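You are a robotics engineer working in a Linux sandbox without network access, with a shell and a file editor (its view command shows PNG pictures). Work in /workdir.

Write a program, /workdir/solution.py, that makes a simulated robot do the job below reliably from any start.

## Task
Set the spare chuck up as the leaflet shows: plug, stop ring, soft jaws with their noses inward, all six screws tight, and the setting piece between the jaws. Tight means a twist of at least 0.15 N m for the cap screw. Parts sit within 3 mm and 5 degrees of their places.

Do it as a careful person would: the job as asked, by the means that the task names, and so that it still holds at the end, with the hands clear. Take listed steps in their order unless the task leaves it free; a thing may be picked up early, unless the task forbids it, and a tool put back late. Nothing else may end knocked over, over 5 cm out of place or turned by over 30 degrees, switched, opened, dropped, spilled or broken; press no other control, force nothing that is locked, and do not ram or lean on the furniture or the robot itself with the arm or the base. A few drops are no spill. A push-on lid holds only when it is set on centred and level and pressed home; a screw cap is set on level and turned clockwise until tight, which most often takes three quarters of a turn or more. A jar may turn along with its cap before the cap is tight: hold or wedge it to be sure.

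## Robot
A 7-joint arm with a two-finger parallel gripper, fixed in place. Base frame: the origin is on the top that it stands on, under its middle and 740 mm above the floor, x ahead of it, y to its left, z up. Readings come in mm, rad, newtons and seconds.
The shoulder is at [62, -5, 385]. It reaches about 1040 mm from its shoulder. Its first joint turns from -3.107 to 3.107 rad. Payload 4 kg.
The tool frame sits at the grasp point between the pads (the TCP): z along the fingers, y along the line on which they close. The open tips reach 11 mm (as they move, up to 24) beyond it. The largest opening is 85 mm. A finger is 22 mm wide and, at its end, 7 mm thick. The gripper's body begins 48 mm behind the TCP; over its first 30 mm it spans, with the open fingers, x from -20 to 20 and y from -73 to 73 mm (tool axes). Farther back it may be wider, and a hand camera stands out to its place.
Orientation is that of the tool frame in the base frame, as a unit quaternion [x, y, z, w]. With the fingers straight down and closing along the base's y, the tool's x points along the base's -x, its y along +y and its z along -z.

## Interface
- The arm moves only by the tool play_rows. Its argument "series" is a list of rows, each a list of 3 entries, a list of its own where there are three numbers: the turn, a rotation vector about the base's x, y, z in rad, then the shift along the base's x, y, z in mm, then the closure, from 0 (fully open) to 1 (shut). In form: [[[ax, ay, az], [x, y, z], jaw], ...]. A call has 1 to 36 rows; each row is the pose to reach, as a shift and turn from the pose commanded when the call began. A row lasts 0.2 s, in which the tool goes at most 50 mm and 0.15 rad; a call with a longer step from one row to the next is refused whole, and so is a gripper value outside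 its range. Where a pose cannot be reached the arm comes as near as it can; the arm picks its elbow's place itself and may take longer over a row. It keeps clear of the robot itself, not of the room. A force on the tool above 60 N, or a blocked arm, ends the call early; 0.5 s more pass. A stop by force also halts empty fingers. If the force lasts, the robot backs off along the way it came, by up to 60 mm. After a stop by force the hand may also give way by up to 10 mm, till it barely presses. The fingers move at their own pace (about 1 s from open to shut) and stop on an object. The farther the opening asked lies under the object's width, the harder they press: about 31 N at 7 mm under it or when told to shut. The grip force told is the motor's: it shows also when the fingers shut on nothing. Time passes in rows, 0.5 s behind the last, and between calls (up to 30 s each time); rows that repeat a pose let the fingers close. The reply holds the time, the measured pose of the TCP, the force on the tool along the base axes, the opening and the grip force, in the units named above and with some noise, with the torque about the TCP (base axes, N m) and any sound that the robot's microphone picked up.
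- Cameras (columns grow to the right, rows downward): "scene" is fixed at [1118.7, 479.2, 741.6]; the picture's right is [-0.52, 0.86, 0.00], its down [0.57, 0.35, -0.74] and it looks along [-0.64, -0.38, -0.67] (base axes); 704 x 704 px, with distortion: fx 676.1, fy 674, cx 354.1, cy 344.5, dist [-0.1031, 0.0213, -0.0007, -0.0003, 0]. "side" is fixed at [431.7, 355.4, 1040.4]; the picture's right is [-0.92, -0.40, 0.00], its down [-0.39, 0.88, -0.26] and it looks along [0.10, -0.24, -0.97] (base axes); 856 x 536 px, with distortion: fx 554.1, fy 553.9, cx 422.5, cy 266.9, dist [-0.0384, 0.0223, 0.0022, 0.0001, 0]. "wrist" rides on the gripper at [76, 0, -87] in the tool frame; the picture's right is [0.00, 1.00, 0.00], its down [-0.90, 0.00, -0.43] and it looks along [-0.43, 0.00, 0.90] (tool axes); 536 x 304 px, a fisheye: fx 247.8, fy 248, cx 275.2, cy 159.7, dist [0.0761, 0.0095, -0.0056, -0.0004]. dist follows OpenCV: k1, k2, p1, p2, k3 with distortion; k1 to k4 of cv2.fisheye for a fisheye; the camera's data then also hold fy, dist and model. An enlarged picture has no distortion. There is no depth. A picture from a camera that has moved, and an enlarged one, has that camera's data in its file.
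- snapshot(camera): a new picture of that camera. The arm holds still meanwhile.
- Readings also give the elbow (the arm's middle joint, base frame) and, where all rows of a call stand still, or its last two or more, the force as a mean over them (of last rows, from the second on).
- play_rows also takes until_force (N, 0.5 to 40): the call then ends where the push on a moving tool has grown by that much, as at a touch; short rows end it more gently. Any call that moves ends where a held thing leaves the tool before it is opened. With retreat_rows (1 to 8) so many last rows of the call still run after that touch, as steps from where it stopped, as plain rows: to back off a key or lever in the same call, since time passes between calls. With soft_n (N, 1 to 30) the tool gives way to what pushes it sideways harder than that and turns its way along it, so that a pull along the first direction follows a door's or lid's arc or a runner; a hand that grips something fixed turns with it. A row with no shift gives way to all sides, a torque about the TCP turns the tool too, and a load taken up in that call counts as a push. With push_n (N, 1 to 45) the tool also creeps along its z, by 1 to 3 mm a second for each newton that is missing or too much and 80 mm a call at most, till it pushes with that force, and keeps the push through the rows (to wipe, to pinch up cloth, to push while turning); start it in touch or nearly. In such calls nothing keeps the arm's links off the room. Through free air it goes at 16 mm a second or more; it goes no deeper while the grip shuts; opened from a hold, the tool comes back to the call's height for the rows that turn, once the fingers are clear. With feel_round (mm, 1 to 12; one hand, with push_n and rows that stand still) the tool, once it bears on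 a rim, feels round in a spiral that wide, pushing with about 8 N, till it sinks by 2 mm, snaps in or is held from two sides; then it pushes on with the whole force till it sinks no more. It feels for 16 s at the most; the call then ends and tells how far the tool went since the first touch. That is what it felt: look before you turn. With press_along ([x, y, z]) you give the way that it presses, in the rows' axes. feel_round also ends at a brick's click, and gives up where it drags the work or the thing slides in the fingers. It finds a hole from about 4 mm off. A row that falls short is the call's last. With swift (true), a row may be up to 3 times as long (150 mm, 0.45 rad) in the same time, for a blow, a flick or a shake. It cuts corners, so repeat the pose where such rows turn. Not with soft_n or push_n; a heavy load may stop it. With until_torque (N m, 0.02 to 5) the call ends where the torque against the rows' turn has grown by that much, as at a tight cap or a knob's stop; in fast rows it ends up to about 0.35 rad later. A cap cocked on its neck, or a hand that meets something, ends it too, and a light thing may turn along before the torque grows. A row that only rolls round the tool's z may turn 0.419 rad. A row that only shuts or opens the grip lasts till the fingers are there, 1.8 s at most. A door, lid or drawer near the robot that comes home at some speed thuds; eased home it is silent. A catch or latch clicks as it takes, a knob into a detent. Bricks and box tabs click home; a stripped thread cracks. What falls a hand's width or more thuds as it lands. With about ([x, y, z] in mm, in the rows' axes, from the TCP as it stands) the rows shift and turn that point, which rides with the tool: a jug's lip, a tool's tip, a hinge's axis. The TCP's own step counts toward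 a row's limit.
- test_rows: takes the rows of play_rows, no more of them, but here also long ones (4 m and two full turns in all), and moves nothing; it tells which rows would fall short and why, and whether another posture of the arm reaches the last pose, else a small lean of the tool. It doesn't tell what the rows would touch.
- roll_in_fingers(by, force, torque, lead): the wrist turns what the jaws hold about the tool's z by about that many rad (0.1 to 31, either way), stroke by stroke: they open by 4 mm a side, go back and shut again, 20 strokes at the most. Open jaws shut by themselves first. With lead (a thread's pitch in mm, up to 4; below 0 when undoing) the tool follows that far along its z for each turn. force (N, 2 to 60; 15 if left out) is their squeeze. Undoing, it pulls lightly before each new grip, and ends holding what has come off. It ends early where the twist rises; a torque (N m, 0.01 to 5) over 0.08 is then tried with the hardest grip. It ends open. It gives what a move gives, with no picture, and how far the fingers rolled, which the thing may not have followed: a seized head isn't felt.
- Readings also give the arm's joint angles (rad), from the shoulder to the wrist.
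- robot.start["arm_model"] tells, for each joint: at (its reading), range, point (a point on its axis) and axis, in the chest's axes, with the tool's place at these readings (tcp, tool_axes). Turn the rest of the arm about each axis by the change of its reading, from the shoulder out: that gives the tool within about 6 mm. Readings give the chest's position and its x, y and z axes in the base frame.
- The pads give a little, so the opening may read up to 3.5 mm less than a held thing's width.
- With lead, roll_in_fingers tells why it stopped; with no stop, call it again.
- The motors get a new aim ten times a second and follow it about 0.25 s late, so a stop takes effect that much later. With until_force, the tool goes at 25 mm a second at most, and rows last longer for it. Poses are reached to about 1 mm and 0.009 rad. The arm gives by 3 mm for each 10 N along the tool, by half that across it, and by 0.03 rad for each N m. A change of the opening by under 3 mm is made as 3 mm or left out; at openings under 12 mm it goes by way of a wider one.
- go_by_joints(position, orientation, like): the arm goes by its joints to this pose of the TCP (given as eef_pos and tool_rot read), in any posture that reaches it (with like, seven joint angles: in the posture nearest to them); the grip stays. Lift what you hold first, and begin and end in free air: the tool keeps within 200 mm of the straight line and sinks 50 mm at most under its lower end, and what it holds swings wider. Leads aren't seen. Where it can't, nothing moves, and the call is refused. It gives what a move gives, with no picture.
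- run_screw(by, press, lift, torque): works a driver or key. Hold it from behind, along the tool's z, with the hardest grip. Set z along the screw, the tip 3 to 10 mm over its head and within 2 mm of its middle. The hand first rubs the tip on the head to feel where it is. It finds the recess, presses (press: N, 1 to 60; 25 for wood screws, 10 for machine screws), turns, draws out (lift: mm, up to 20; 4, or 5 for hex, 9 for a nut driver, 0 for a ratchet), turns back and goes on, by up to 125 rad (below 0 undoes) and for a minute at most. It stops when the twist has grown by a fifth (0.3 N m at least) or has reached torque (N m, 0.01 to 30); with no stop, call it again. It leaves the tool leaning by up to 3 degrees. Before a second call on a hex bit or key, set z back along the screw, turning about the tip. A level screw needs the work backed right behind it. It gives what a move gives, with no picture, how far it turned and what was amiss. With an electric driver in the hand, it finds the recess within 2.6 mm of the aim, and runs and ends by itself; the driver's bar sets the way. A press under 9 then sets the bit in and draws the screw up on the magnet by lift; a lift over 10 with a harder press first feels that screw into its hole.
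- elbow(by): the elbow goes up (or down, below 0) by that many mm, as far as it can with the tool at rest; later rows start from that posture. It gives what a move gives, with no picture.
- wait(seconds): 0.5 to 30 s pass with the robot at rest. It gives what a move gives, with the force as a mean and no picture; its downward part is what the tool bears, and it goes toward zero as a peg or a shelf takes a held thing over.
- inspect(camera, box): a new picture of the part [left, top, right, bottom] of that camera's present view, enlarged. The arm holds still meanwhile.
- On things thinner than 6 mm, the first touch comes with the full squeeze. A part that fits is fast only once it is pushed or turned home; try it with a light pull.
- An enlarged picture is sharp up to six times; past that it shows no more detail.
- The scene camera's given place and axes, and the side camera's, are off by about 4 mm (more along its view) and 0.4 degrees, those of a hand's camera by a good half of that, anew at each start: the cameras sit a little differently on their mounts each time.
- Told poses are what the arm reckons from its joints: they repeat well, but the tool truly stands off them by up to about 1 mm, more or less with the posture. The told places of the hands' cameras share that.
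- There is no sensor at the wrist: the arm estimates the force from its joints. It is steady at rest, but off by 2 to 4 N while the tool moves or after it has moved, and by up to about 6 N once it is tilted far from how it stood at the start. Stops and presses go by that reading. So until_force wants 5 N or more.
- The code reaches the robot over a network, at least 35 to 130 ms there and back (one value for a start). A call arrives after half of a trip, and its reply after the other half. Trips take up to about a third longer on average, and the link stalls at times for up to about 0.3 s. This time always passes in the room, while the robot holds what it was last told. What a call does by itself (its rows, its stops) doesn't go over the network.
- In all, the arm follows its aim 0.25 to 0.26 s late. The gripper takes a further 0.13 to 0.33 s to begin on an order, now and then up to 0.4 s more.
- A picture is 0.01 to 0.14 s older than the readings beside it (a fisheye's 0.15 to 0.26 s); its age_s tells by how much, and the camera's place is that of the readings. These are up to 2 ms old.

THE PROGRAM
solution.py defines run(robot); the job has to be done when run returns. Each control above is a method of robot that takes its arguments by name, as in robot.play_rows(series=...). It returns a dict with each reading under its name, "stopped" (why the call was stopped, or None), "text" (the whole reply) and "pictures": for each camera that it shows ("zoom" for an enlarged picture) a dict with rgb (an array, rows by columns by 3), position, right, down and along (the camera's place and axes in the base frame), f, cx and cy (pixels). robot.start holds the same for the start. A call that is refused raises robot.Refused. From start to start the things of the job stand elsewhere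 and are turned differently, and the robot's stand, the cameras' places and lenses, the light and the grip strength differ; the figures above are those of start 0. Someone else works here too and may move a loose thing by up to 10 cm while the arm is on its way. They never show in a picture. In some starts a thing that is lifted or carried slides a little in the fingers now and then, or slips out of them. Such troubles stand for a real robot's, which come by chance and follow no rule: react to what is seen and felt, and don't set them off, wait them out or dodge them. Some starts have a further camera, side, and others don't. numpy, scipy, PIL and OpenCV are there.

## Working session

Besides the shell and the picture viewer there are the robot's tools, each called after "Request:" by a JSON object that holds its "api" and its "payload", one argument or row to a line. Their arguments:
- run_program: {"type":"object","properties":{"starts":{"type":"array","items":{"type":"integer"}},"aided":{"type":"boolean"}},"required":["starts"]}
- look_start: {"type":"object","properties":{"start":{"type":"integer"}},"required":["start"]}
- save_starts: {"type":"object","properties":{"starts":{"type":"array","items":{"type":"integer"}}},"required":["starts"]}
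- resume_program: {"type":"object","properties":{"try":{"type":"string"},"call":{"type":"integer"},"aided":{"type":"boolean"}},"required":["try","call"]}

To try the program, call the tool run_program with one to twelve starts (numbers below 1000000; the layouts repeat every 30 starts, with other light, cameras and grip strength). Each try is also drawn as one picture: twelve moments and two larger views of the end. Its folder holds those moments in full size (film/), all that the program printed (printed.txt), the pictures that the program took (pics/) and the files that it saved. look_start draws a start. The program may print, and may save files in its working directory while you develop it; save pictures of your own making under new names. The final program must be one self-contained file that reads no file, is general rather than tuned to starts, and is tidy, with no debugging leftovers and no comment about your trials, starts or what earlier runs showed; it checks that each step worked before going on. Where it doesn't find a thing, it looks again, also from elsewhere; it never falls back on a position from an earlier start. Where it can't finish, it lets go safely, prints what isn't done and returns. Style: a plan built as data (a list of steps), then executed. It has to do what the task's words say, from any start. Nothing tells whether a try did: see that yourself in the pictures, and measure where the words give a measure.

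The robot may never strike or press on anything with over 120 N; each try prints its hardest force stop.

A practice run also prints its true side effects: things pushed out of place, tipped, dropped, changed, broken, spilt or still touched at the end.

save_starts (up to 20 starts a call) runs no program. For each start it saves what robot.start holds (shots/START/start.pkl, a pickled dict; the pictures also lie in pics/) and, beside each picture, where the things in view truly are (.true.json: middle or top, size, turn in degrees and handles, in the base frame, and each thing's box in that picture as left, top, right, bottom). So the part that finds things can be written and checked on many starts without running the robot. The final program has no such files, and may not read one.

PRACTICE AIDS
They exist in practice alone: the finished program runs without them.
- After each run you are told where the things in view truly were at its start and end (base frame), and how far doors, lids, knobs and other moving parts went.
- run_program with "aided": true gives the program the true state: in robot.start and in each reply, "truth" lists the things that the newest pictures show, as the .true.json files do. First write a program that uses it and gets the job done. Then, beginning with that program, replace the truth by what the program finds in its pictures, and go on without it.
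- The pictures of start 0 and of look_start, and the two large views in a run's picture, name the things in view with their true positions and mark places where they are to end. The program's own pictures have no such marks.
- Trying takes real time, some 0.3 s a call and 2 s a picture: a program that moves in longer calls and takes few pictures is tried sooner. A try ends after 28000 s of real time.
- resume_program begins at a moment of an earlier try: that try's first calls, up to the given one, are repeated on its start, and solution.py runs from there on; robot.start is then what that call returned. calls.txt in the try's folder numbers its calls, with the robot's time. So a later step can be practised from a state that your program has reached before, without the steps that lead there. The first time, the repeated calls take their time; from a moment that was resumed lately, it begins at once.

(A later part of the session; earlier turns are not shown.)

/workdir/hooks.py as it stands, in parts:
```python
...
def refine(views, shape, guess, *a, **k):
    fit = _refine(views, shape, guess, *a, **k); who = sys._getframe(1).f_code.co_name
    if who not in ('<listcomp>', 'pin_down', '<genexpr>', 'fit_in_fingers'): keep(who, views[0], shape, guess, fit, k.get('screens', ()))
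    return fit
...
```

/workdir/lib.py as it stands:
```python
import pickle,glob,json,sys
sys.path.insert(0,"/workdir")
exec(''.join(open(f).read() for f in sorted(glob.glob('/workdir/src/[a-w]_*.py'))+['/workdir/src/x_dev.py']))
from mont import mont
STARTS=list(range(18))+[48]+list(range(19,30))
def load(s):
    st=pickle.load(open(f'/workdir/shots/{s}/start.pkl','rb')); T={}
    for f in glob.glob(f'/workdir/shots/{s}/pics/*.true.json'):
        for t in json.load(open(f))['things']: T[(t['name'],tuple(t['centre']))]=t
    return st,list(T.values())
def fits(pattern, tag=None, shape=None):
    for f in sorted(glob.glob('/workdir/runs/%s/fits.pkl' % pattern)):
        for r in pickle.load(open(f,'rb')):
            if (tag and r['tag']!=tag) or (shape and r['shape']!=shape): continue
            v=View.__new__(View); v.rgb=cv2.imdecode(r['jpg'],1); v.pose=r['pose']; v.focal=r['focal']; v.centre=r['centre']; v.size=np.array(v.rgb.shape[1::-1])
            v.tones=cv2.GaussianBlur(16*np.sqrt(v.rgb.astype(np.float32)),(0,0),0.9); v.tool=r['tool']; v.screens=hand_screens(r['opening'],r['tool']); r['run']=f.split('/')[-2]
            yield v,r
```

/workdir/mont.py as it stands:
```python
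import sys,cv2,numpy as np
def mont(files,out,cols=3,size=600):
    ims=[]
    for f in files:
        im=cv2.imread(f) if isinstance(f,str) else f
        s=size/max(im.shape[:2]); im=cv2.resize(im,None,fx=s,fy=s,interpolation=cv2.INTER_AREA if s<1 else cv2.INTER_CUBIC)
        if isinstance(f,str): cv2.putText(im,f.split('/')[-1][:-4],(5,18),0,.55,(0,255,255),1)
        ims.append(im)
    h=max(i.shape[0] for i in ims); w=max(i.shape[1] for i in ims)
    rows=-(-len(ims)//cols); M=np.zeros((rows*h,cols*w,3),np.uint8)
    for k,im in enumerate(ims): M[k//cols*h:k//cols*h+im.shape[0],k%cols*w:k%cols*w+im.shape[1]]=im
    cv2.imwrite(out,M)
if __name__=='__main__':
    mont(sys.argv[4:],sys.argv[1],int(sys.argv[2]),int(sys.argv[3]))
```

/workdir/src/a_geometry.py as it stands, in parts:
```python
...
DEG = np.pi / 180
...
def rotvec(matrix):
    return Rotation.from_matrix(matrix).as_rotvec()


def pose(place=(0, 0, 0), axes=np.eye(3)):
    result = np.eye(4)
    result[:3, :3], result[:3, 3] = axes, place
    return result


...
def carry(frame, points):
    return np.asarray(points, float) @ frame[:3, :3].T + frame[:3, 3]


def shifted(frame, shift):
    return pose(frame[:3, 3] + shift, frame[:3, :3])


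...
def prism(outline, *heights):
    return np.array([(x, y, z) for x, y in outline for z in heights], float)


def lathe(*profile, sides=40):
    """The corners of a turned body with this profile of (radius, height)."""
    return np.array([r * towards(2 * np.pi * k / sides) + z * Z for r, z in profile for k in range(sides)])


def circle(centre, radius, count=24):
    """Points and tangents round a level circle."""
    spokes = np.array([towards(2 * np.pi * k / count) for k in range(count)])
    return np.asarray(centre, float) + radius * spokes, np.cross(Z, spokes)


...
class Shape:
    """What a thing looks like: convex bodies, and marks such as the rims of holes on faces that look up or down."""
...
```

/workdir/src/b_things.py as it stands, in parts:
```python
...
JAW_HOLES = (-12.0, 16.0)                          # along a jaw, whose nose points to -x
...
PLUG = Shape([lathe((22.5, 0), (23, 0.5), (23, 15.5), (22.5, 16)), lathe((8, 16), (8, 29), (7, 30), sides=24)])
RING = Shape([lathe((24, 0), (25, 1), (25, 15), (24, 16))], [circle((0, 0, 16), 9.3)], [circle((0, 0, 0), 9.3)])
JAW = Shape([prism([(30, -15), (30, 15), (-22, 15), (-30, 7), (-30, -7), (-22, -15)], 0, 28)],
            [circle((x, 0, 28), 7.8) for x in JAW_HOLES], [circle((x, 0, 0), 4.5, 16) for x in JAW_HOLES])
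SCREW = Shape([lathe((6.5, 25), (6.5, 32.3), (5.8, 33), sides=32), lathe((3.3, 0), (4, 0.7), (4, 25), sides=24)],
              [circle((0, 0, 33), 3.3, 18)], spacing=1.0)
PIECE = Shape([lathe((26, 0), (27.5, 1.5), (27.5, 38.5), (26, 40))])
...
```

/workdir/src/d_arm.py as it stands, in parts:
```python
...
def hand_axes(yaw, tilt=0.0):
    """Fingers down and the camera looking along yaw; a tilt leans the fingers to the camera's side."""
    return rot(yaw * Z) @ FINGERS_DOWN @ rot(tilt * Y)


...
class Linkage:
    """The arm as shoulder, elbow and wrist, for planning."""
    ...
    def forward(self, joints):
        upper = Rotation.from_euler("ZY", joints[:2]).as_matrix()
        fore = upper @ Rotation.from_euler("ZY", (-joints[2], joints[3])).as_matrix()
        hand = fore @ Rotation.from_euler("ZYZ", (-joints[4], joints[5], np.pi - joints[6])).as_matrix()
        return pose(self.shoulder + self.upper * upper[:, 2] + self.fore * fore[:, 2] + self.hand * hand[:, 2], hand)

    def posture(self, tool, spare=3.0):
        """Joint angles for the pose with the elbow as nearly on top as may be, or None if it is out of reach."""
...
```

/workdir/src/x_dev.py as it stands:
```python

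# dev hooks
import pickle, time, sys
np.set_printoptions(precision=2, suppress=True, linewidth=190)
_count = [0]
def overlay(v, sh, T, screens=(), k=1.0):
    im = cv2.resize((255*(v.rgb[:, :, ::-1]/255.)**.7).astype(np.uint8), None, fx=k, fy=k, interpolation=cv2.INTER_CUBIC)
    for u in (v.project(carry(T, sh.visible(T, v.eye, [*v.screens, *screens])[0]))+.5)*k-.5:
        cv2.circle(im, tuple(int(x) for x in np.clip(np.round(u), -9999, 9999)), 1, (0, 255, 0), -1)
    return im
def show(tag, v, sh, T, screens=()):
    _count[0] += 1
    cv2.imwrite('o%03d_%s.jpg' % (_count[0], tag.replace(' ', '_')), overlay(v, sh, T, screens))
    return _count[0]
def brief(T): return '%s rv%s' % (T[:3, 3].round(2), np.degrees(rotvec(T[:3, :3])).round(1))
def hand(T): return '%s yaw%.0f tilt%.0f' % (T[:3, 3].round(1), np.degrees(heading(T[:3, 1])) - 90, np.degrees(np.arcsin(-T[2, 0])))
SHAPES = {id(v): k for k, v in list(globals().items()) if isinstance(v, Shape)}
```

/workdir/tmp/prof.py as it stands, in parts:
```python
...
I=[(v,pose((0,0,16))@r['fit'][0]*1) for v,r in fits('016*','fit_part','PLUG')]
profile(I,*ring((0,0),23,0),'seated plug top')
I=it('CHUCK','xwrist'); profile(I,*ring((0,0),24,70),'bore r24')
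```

```bash
cd /workdir && for s in 3 9 13; do echo "--- $s"; sed -n '/== take the key/,$p' runs/016_start$s/printed.txt | python3 -c "
import sys,re
t=0;out=[]
for l in sys.stdin:
    m=re.search(r'#\d+ t([\d.]+) (\w+)',l)
    if m:
        t=float(m[1])
        if m[2]=='go_b': out.append('G%.0f'%t)
        if m[2] in('play30',) : out.append('S')
        if 'left the' in l: out.append('LOST')
    elif l.startswith('=='): out.append('\n'+l.split('(')[0].strip())
    elif 'tap floor' in l: out.append(l.split()[-1])
    elif 'touch_off' in l: out.append('TO[%.1f]@%.0f'%(float(l.split()[-1]),t))
    elif 'sight_key' in l: out.append('SK'+l[l.index(' d['):].strip().replace('  ',' '))
    elif l.startswith('Trying'): out.append('!'+l.split(':')[1].strip()[:25])
print(' '.join(out))
"; done; python3 mont.py tmp/m.png 3 640 $(for s in 3 9 13; do ls runs/016_start$s/film/* | tail -1; done); ls runs/016_start3/film
```

```text
--- 3

== take the key G360 G373 SKd[-0.43 0.  -1.44] dr[ 0.3 0.2 -0.1] G384 SKd[-1.07 -0.1  1.66] dr[-0.5 -0.2 -0. ] G387 TO[3.2]@390 
== tighten screw 1 G402 -0.2 S 3.4 6.4 3.3 3.5 8.3 !the key has shifted in th 
== tighten screw 1 G437 SKd[-0.35 0.11 2.29] dr[ 0.5 -0.1 -0. ] G449 SKd[-0.68 -0.1  1.73] dr[-0.4 -0.7 0. ] G452 TO[1.3]@455 G467 0.0 S -0.1 S 0.2 S 0.1 S -0.0 S 0.2 S 
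== tighten screw 2 G570 10.3 !the key has shifted in th 
== tighten screw 2 G577 SKd[0.69 0.07 8.24] dr[ 0.1 0.7 -0.1] G588 SKd[ 0.03 -0.06 8.46] dr[-0.1 0.1 -0.1] G591 TO[-1.3]@595 G607 3.1 3.2 3.2 3.2 -0.3 S 4.0 3.7 3.8 3.9 3.9 7.2 !the key has shifted in th 
== tighten screw 2 G659 SKd[0.09 0.01 5.41] dr[0. 0.2 0. ] G670 SKd[-0.47 -0.06 5.01] dr[-0.1 -0.4 0. ] G673 TO[-1.2]@676 G688 LOST !the key slipped out of th
--- 9

== take the key G295 G307 SKd[-0.29 0.07 7.36] dr[-0.1 -0.2 -0.1] G318 SKd[ 0.29 -0.04 9.33] dr[ 0.  0.3 -0.2] G321 TO[-0.8]@323 
== tighten screw 1 G336 6.1 6.0 5.2 2.1 5.9 6.0 6.2 6.0 6.0 6.1 6.0 6.1 2.1 5.7 6.1 5.8 5.9 7.3 !the key has shifted in th 
== tighten screw 1 G395 SKd[-0.38 0.05 5.51] dr[ 0. -0.3 0. ] G406 SKd[ 0.16 -0.03 7.37] dr[ 0.1 0.2 -0.1] G408 TO[-3.7]@411 G424 3.4 3.2 -0.5 S 0.1 S 0.1 S 0.1 S 0.1 S -0.2 S 0.3 S 
== tighten screw 2 G548 LOST !the key slipped out of th 
== tighten screw 2 G552 G569 G573 G576 G579 G582 G586 G590 G594 !no key was found. 
== tighten screw 2 G597 G601 G606 G608 G612 G615 G619 G622 G626 !no key was found.
--- 13

== take the key G325 G337 SKd[ 0.28 -0.03 2.62] dr[-0.1 -0.2 -0. ] G348 SKd[-0.65 0.02 2.67] dr[ 0.1 -0.  0. ] G351 TO[-2.8]@353 
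== tighten screw 1 G367 13.3 !the key has shifted in th 
== tighten screw 1 G374 SKd[ 0.66 0.05 -1.14] dr[ 0. -0.2 -0.1] G386 SKd[-0.35 -0.03 -0.73] dr[ 0.  0.2 -0. ] G389 TO[10.8]@390 G404 3.4 3.3 3.0 -0.4 S 0.1 S 0.1 S -0.0 S 0.1 S 0.1 S -0.0 S 
== tighten screw 2 G534 3.2 3.1 3.2 3.1 2.5 -0.4 S 0.1 S 0.2 S -0.1 S 0.2 S 0.1 S 8.4 !the key has shifted in th 
== tighten screw 2 G660 SKd[-0.25 0.02 7.56] dr[-0. -0.7 0.2] G672 SKd[-1.34 -0.02 7.6 ] dr[ 0. -0.6 0.2] G675 TO[-4.0]@677 G692 3.7 3.6 3.5 3.2 3.3 0.0 S 
== tighten screw 3 G729 3.3 3.2 3.3 3.4 -0.1 S -0.2 S 0.1 S -0.0 S -0.0 S 0.4 S 4.1 4.3 4.2 4.3 4.5 7.7 !the key has shifted in th 
== tighten screw 3 G870 SKd[0.18 0.03 8.39] dr[-0. -0.2 0.2] G882 SKd[-0.88 -0.01 8.34] dr[ 0. -0.1 0.1] G884 TO[-4.2]@888 G903 3.5 3.7 3.6 3.5 -0.1 S 
== tighten screw 4 G937 LOST !the key slipped out of th 
== tighten screw 4 G941 G951 G956 G959 G962 G965 G969 G973 !the arm was stopped 
== tighten screw 4 G976 !the arm was stopped
00_0s.png
01_23s.png
02_68s.png
03_91s.png
04_116s.png
05_155s.png
06_222s.png
07_279s.png
08_345s.png
09_428s.png
10_607s.png
11_689s.png
```

View /workdir/tmp/m.png

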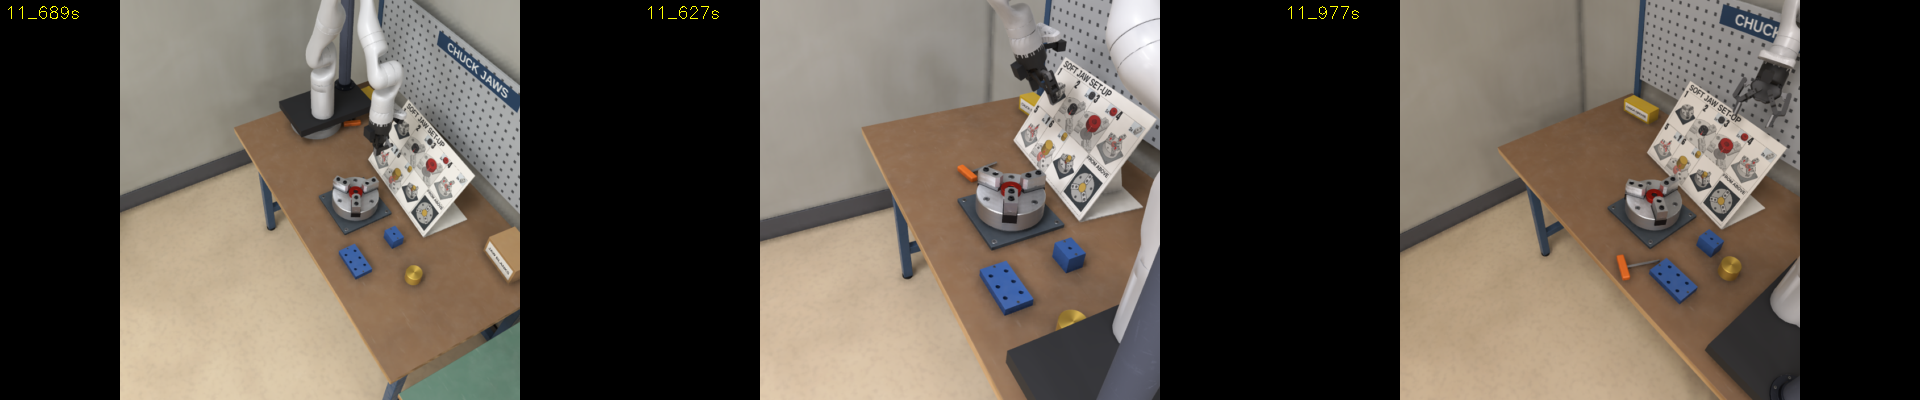

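```bash
cd /workdir && tail -12 runs/016_start13/printed.txt | cut -c1-260; python3 - <<'E'
exec(open('/workdir/lib.py').read())
st,_=load(6); L=Linkage(st)
def T(p,yaw): return pose(p,hand_axes(yaw*DEG))
for a,b in ((T((734.1,105.4,164.5),-180),T((571.3,19.5,164.6),-360+30)),(T((636.9,116.7,164.5),-193),T((468.9,19.7,164.6),30))):
    qa,qb=L.posture(a),L.posture(b); print(qa,qb)
    if qb is None: continue
    for s in (0,.15,.3,.5,.7,1): print(s,hand(L.forward(qa+s*(qb-qa))))
E
grep -A14 "#66 " runs/016_start6/printed.txt | head -3 | cut -c1-200;  grep -E "^ *(66|65)\b" runs/016_start6/calls.txt | cut -c1-300; grep -E "^ *(88)\b" runs/016_start11/calls.txt | cut -c1-300
```

```text
    #427 t969.6 play1 [ 290.6 -113.4  224.1] yaw-30 tilt-25 e[ 0.1  0.  -0.4] F[-0.9, 1.6, -0.9] Mz-0.04 w85.2 q3,7[-0.5  2.8]  
  scan 0.0s ['setting piece [236. -28.] 0.58', 'soft jaw [ 934. -344.] 0.30']
    #429 t970.9 play3 [ 322.6 -132.1  304.4] yaw-30 tilt-25 e[-0.  -0.1  0.4] F[-0.2, 0.0, -1.5] Mz-0.22 w85.2 q3,7[-0.5  2.9]  
    #430 t973.4 go_b [ 412.3 -270.2  314.3] yaw-75 tilt-37 e[-8.4 79.6  9.3] F[-1.3, 0.3, -0.6] Mz-0.30 w85.2 q3,7[-0.2  2.6] the arm was blocked (forearm on something outside); the commanded pose is now the measured one 
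    #431 t974.4 wait [ 412.4 -270.1  314.3] yaw-75 tilt-37 e[0.1 0.1 0. ] F[-1.4, 0.2, -0.6] Mz-0.30 w85.2 q3,7[-0.2  2.6]  
Trying to tighten screw 4: the arm was stopped: the arm was blocked (forearm on something outside); the commanded pose is now the measured one.
== tighten screw 4  (call 431, t 974, wall 826)
    #432 t975.7 go_b [ 426.7 -258.5  307.9] yaw-74 tilt-35 e[-107.5 -221.    83.4] F[-0.7, 0.9, -2.6] Mz-0.17 w85.2 q3,7[-0.2  2.6] the force on the tool passed its limit at 60 N (the readings are from after the stop); the commanded pose is now the measured on
    #433 t976.7 wait [ 426.2 -258.4  307.8] yaw-74 tilt-35 e[-0.5  0.1 -0.1] F[-0.2, 0.8, -2.3] Mz-0.14 w85.2 q3,7[-0.2  2.6]  
Trying to tighten screw 4: the arm was stopped: the force on the tool passed its limit at 60 N (the readings are from after the stop); the commanded pose is now the measured one.
Not done: tighten screw 4; tighten screw 5; tighten screw 6; put the key back in its stand; put the setting piece between the jaws; take the hand clear
wall 827.1023530960083 cpu 29.660063968
[ 0.15  1.13  0.    0.73 -0.    1.28 -0.15] [ 0.04  0.75  0.    1.59 -0.    0.8  -2.66]
0 [734.1 105.4 164.5] yaw-180 tilt0
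0.15 [717.8  91.1 164.6] yaw-202 tilt0
0.3 [698.5  77.  164.6] yaw-225 tilt0
0.5 [668.2  58.9 164.5] yaw-255 tilt0
0.7 [632.9  42.  164.5] yaw75 tilt0
1 [571.3  19.5 164.6] yaw30 tilt0
[ 0.2   0.89  0.    1.27 -0.    0.98 -0.43] [ 0.05  0.59  0.    1.96 -0.    0.59 -2.67]
0 [636.9 116.7 164.5] yaw-193 tilt-0
0.15 [616.8  99.5 164.3] yaw-214 tilt-0
0.3 [594.8  83.1 164.1] yaw-234 tilt-0
0.5 [562.5  62.6 164. ] yaw-262 tilt-0
0.7 [527.1  43.8 164. ] yaw71 tilt0
1 [468.9  19.7 164.6] yaw30 tilt0
    #66 t128.0 go_b [654.8  53.1 164.6] yaw-267 tilt-0 e[83.5 33.6  0. ] F[1.5, -0.6, -0.8] Mz0.05 w0.0 q3,7[ 0.  -1.6] the held thing left the tool; the commanded pose is now the measured one ['heard
    #67 t129.1 wait [654.7  53.2 164.6] yaw-267 tilt-0 e[-0.1  0.1  0. ] F[1.5, -0.5, -0.6] Mz0.06 w0.0 q3,7[ 0.  -1.6]  
Trying to set soft jaw 1, nose inward: the soft jaw slipped out of the fingers.
65 123.2 s play_rows
66 128.0 s go_by_joints
88 137.2 s go_by_joints
```

```bash
cd /workdir && cat > tmp/bias.py <<'E'
exec(open('/workdir/lib.py').read())
def lift(shape): return shape
def evaluate(name, shape, label):
    out=[]
    ex={}
    for v,r in fits('016*',None,name):
        g=r['fit'][0]
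        if r['tag']=='examine' and r['fit'][1]>.3:
            f=refine([v],shape,g); f3=refine([v],shape,f.pose,np.array([5,5,5,.0005,.0005,.5]))
            ex[r['run']]=(f.pose-g)[:3,3]
            out.append(('ex',f.quality,*(f3.pose-f.pose)[:3,3]))
        elif r['tag']=='check_hold' and r['run'] in ex:
            e=shifted(r['guess'],0*ex.pop(r['run']))
            f=refine([v],shape,e,np.array([3,.5,3,.01,.1,.01]),r['tool'][:3,:3]); R=r['tool'][:3,:3]
            out.append(('hand',f.quality,*R.T@(carry(f.pose,shape.middle)-carry(e,shape.middle)),np.degrees(R.T@rotvec(f.pose[:3,:3]@e[:3,:3].T))[1]))
    for k in ('ex','hand'):
        a=np.array([o[1:] for o in out if o[0]==k]); print('%-22s'%label,k,len(a),np.median(a,0).round(2),'mad',(1.48*np.median(abs(a-np.median(a,0)),0)).round(2))
if __name__=='__main__':
    evaluate('PLUG',PLUG,'plug now')
    B=[lathe((22.5, 0), (23, 0.5), (23, 15.5), (22.5, 16)), lathe((8, 16), (8, 29), (7, 30), sides=24)]
    evaluate('PLUG',Shape(B,creases=False),'plug sil')
    evaluate('PLUG',Shape([lathe((22.9,.3),(22.9,15.7)),B[1]]),'plug sharp')
    evaluate('PLUG',Shape([lathe((22.,0),(23,1),(23,15),(22,16)),B[1]],creases=False),'plug sil ch1')
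    evaluate('RING',RING,'ring now')
    B=[lathe((24, 0), (25, 1), (25, 15), (24, 16))]
    evaluate('RING',Shape(B,[circle((0,0,16),9.15)],creases=False),'ring sil')
    evaluate('RING',Shape([lathe((24, 0), (24.8, .8), (24.8, 15.2), (24, 16))],[circle((0,0,16),9.15)]),'ring 24.8')
    evaluate('PIECE',PIECE,'piece now')
    evaluate('PIECE',Shape([lathe((26, 0), (27.5, 1.5), (27.5, 38.5), (26, 40))],creases=False),'piece sil')
    evaluate('SCREW',SCREW,'screw now')
    B=[lathe((6.5, 25), (6.5, 32.5), (6, 33), sides=32), lathe((3.3, 0), (4, 0.7), (4, 25), sides=24)]
    evaluate('SCREW',Shape(B,[circle((0, 0, 33), 3.3, 18)], spacing=1.0,creases=False),'screw sil')
    evaluate('SCREW',Shape([lathe((6.45, 25), (6.45, 32.85), sides=32),B[1]],[circle((0, 0, 33), 3.3, 18)], spacing=1.0),'screw sharp')
    evaluate('JAW',JAW,'jaw now')
    for c in (.15,.3):
      evaluate('JAW',Shape([prism([(30-c, -15+c), (30-c, 15-c), (-22+c/2, 15-c), (-30+c, 7-c/2), (-30+c, -7+c/2), (-22+c/2, -15+c)], c, 28-c)],[circle((x, 0, 28), 7.8) for x in JAW_HOLES]),'jaw c%.2f'%c)
E
time python3 tmp/bias.py; python3 mont.py tmp/m.png 4 480 runs/016_start10/o0*check_hold_{PLUG,RING}.jpg $(ls runs/016_start10/o0*check_hold_JAW.jpg | head -2) $(ls runs/016_start10/o0*check_hold_SCREW.jpg | head -1)  runs/016_start10/o*check_hold_PIECE.jpg $(ls runs/016_start4/o0*examine_SCREW.jpg | head -1)  runs/016_start10/o*examine_PIECE.jpg
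```

```text
plug now               ex 11 [ 0.82  0.05 -0.    0.42] mad [0.04 0.21 0.08 0.55]
plug now               hand 11 [ 0.8  -0.42  0.05  0.05  0.03] mad [0.05 0.23 0.08 0.43 0.17]
plug sil               ex 11 [ 0.89  0.05 -0.12  0.38] mad [0.05 0.22 0.22 0.7 ]
plug sil               hand 11 [ 0.85 -0.78  0.05  0.68  0.39] mad [0.05 0.36 0.07 0.5  0.24]
plug sharp             ex 11 [0.82 0.04 0.01 0.34] mad [0.05 0.21 0.09 0.54]
plug sharp             hand 11 [ 0.81 -0.72  0.05  0.23  0.43] mad [0.08 0.75 0.08 0.92 0.32]
plug sil ch1           ex 11 [ 0.88  0.16 -0.    0.85] mad [0.03 0.26 0.18 0.59]
plug sil ch1           hand 11 [ 0.84 -0.34  0.03  0.07 -0.08] mad [0.07 0.34 0.07 0.43 0.34]
ring now               ex 12 [ 0.96  0.11 -0.01  0.41] mad [0.03 0.15 0.03 0.55]
ring now               hand 11 [ 0.84 -0.06  0.09 -0.01  0.31] mad [0.05 0.33 0.05 0.53 0.32]
ring sil               ex 12 [ 0.96  0.04 -0.01  0.16] mad [0.03 0.07 0.01 0.32]
ring sil               hand 11 [ 0.9  -0.11  0.07  0.04  0.35] mad [0.02 0.39 0.03 0.53 0.31]
ring 24.8              ex 12 [ 0.88  0.19 -0.02  0.66] mad [0.1  0.14 0.04 0.41]
ring 24.8              hand 11 [ 0.82  0.36  0.06 -0.58  0.48] mad [0.04 0.24 0.03 0.52 0.32]
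piece now              ex 6 [0.58 0.77 0.01 1.38] mad [0.05 0.6  0.61 0.33]
piece now              hand 5 [ 0.93  0.18  0.12 -1.14  0.4 ] mad [0.02 0.37 0.08 0.34 0.18]
piece sil              ex 6 [0.54 0.58 0.11 1.37] mad [0.06 0.3  0.27 0.4 ]
piece sil              hand 5 [ 0.96  0.15  0.12 -1.07  0.45] mad [0.04 0.36 0.08 0.51 0.23]
screw now              ex 62 [0.58 0.96 0.01 2.29] mad [0.04 0.22 0.42 0.28]
screw now              hand 57 [ 0.72  0.42  0.03 -1.93 -1.38] mad [0.05 0.39 0.13 0.4  0.28]
screw sil              ex 62 [ 0.66  0.43 -0.    1.1 ] mad [0.02 0.26 0.14 0.5 ]
screw sil              hand 57 [ 0.77 -0.22  0.03 -0.66 -1.16] mad [0.04 0.44 0.16 0.42 0.16]
screw sharp            ex 62 [0.68 0.33 0.01 0.92] mad [0.03 0.3  0.1  0.5 ]
screw sharp            hand 57 [ 0.77 -0.78  0.01  0.3  -0.91] mad [0.05 0.29 0.18 0.5  0.37]
jaw now                ex 38 [ 0.75 -0.33  0.   -1.18] mad [0.05 0.3  0.28 0.47]
jaw now                hand 32 [ 0.87 -0.72  0.09  0.65  0.45] mad [0.05 0.37 0.07 0.41 0.34]
jaw c0.15              ex 38 [ 0.86 -0.   -0.   -0.04] mad [0.09 0.08 0.07 0.37]
jaw c0.15              hand 32 [ 0.91 -0.17  0.08 -0.16  0.57] mad [0.04 0.37 0.05 0.4  0.29]
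jaw c0.30              ex 38 [ 0.76  0.27 -0.03  0.92] mad [0.14 0.37 0.33 0.46]
jaw c0.30              hand 32 [ 0.91  0.35  0.09 -0.92  0.72] mad [0.05 0.36 0.06 0.41 0.31]
real	0m32.678s
user	0m32.243s
sys	0m0.358s
```

View /workdir/tmp/m.png

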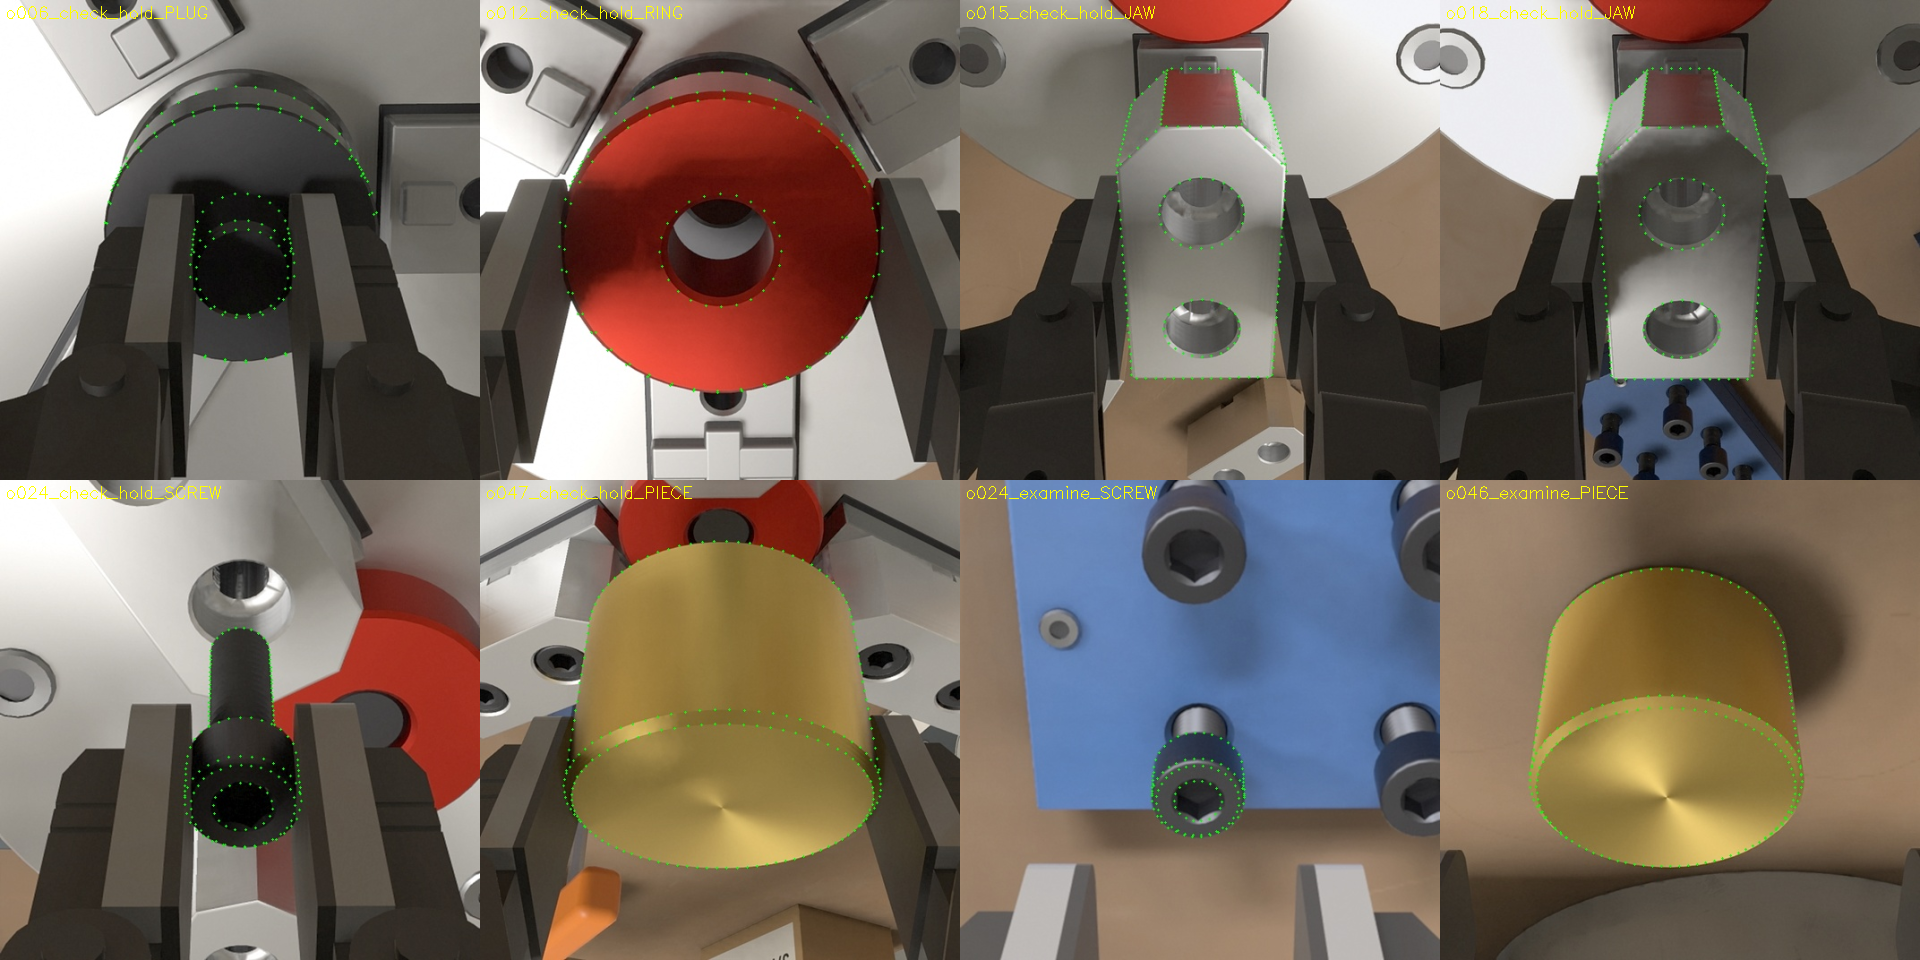

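```bash
cd /workdir && python3 - <<'E'
import re
s=open('tmp/bias.py').read().replace("carry(f.pose,shape.middle)-carry(e,shape.middle)","(f.pose-e)[:3,3]")
exec(s.split("if __name__")[0])
st,T=load(0); print({t['name']:(t['size'],t['foot_top_z']) for t in T})
B=[lathe((22.2, 0), (23, 0.8), (23, 15.2), (22.2, 16)), lathe((8, 16), (8, 29), (7, 30), sides=24)]
evaluate('PLUG',PLUG,'plug now')
evaluate('PLUG',Shape(B),'plug ch.8')
evaluate('PLUG',Shape(B[::-1],[circle((0,0,15.7),22.9,48)],outlined=1),'plug top')
for r in (27.65,27.75): evaluate('PIECE',Shape([lathe((r-1.5, 0), (r, 1.5), (r, 38.5), (r-1.5, 40))]),'piece %.2f'%r)
for c,r,z in ((.7,6.45,32.85),(1,6.45,32.85),(1,6.5,32.7),(.7,6.5,32.7)):
  B=lathe((4-c, 0), (4, c), (4, 25), sides=24)
  evaluate('SCREW',Shape([lathe((r, 25), (r, z), sides=32),B],[circle((0, 0, 33), 3.3, 18)], spacing=1.0),'screw %s'%((c,r,z),))
E
grep -h -A3 "examine PIECE" runs/016_start1[047]/printed.txt | grep -v scan | cut -c1-140 | head; grep -h " w5[45]\.. " runs/016_start1[047]/printed.txt | cut -c1-140 | head -3
```

```text
{'bore plug': ([46.0, 46.0, 30.0], [0.0, 30.0]), 'stop ring': ([50.0, 50.0, 16.0], [0.0, 16.0]), 'setting piece': ([55.0, 55.0, 40.0], [0.0, 40.0]), 'soft jaw': ([60.0, 30.0, 28.0], [0.0, 28.0]), 'cap screw': ([13.0, 13.0, 33.0], [6.0, 39.0]), 't-handle hex key': ([76.0, 18.0, 116.0], [6.0, 122.0])}
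plug now               ex 11 [ 0.82  0.05 -0.    0.42] mad [0.04 0.21 0.08 0.55]
plug now               hand 11 [ 0.8  -0.4   0.03  0.07  0.03] mad [0.05 0.27 0.08 0.46 0.17]
plug ch.8              ex 11 [ 0.74  0.17 -0.    0.84] mad [0.06 0.16 0.15 0.83]
plug ch.8              hand 11 [ 0.73 -0.38  0.04  0.12 -0.02] mad [0.03 0.25 0.12 0.28 0.21]
plug top               ex 11 [0.83 0.19 0.03 1.26] mad [0.04 0.53 0.17 0.71]
plug top               hand 11 [ 0.78 -0.09  0.07  0.16  0.7 ] mad [0.07 0.42 0.09 0.46 0.32]
piece 27.65            ex 6 [0.69 0.47 0.06 0.81] mad [0.14 0.35 0.31 0.28]
piece 27.65            hand 5 [ 0.92 -0.07  0.16 -0.73  0.46] mad [0.05 0.46 0.11 0.4  0.16]
piece 27.75            ex 6 [0.83 0.25 0.05 0.43] mad [0.12 0.11 0.1  0.2 ]
piece 27.75            hand 5 [ 0.91 -0.26  0.16 -0.42  0.48] mad [0.05 0.48 0.12 0.47 0.12]
screw (0.7, 6.45, 32.85) ex 62 [0.68 0.33 0.01 0.92] mad [0.03 0.3  0.1  0.5 ]
screw (0.7, 6.45, 32.85) hand 57 [ 0.77 -1.03 -0.01  0.31 -0.91] mad [0.05 0.31 0.21 0.51 0.37]
screw (1, 6.45, 32.85) ex 62 [0.69 0.36 0.   0.89] mad [0.03 0.27 0.11 0.42]
screw (1, 6.45, 32.85) hand 57 [ 0.77 -0.91 -0.01  0.3  -0.62] mad [0.05 0.27 0.21 0.42 0.39]
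screw (1, 6.5, 32.7)   ex 62 [0.68 0.17 0.01 0.5 ] mad [0.02 0.25 0.04 0.42]
screw (1, 6.5, 32.7)   hand 57 [ 0.76 -0.86 -0.01  0.25 -0.54] mad [0.06 0.31 0.22 0.48 0.31]
screw (0.7, 6.5, 32.7) ex 62 [0.67 0.17 0.   0.44] mad [0.02 0.25 0.05 0.42]
screw (0.7, 6.5, 32.7) hand 57 [ 0.76 -1.02 -0.02  0.26 -0.92] mad [0.05 0.33 0.22 0.46 0.29]
  o046 examine PIECE q0.62 at [202.11  25.05   0.  ] rv[ 0.  -0.  -2.9] d[0.38 3.33 0.  ] dr[ 0. -0. -1.]
     colour 1.00
    #441 t1149.9 play10 [207.   24.2  45.8] yaw-183 tilt24 e[-0.1 -0.6  0.2] F[0.0, 0.5, -0.2] Mz0.10 w69.2 q3,7[-0. -0.]  
    #442 t1151.8 play1 [207.   25.2  46.1] yaw-183 tilt24 e[-0.1  0.4  0.5] F[-0.9, 0.6, 0.3] Mz0.06 w55.2 q3,7[-0. -0.]  
--
  o047 examine PIECE q0.32 at [194.72 129.68   0.  ] rv[ 0.  -0.  -1.3] d[0.58 1.66 0.  ] dr[ 0.  -0.  -0.2]
     colour 1.00
    #462 t1172.6 play4 [219.6 152.9 199.1] yaw-136 tilt12 e[-0.   0.3  1. ] F[-1.2, 0.5, 0.6] Mz-0.01 w69.2 q3,7[0. 0.]  
    #463 t1176.3 go_b [482.1 591.1 222. ] yaw-120 tilt-25 e[ 0.2  0.2 -0.4] F[-1.9, 0.9, -0.1] Mz-0.11 w69.2 q3,7[-0.   0.2]  
--
    #442 t1151.8 play1 [207.   25.2  46.1] yaw-183 tilt24 e[-0.1  0.4  0.5] F[-0.9, 0.6, 0.3] Mz0.06 w55.2 q3,7[-0. -0.]  
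    #443 t1152.8 play2 [206.4  24.6  76.4] yaw-183 tilt24 e[-0.7 -0.2  0.8] F[-0.8, 0.5, -2.7] Mz0.04 w55.2 q3,7[-0. -0.]  
    #444 t1154.3 play4 [253.3  22.4 181.4] yaw-183 tilt24 e[-0.4 -0.   0.8] F[-2.0, 0.2, -2.6] Mz0.04 w55.2 q3,7[-0.  -0.1]  
```

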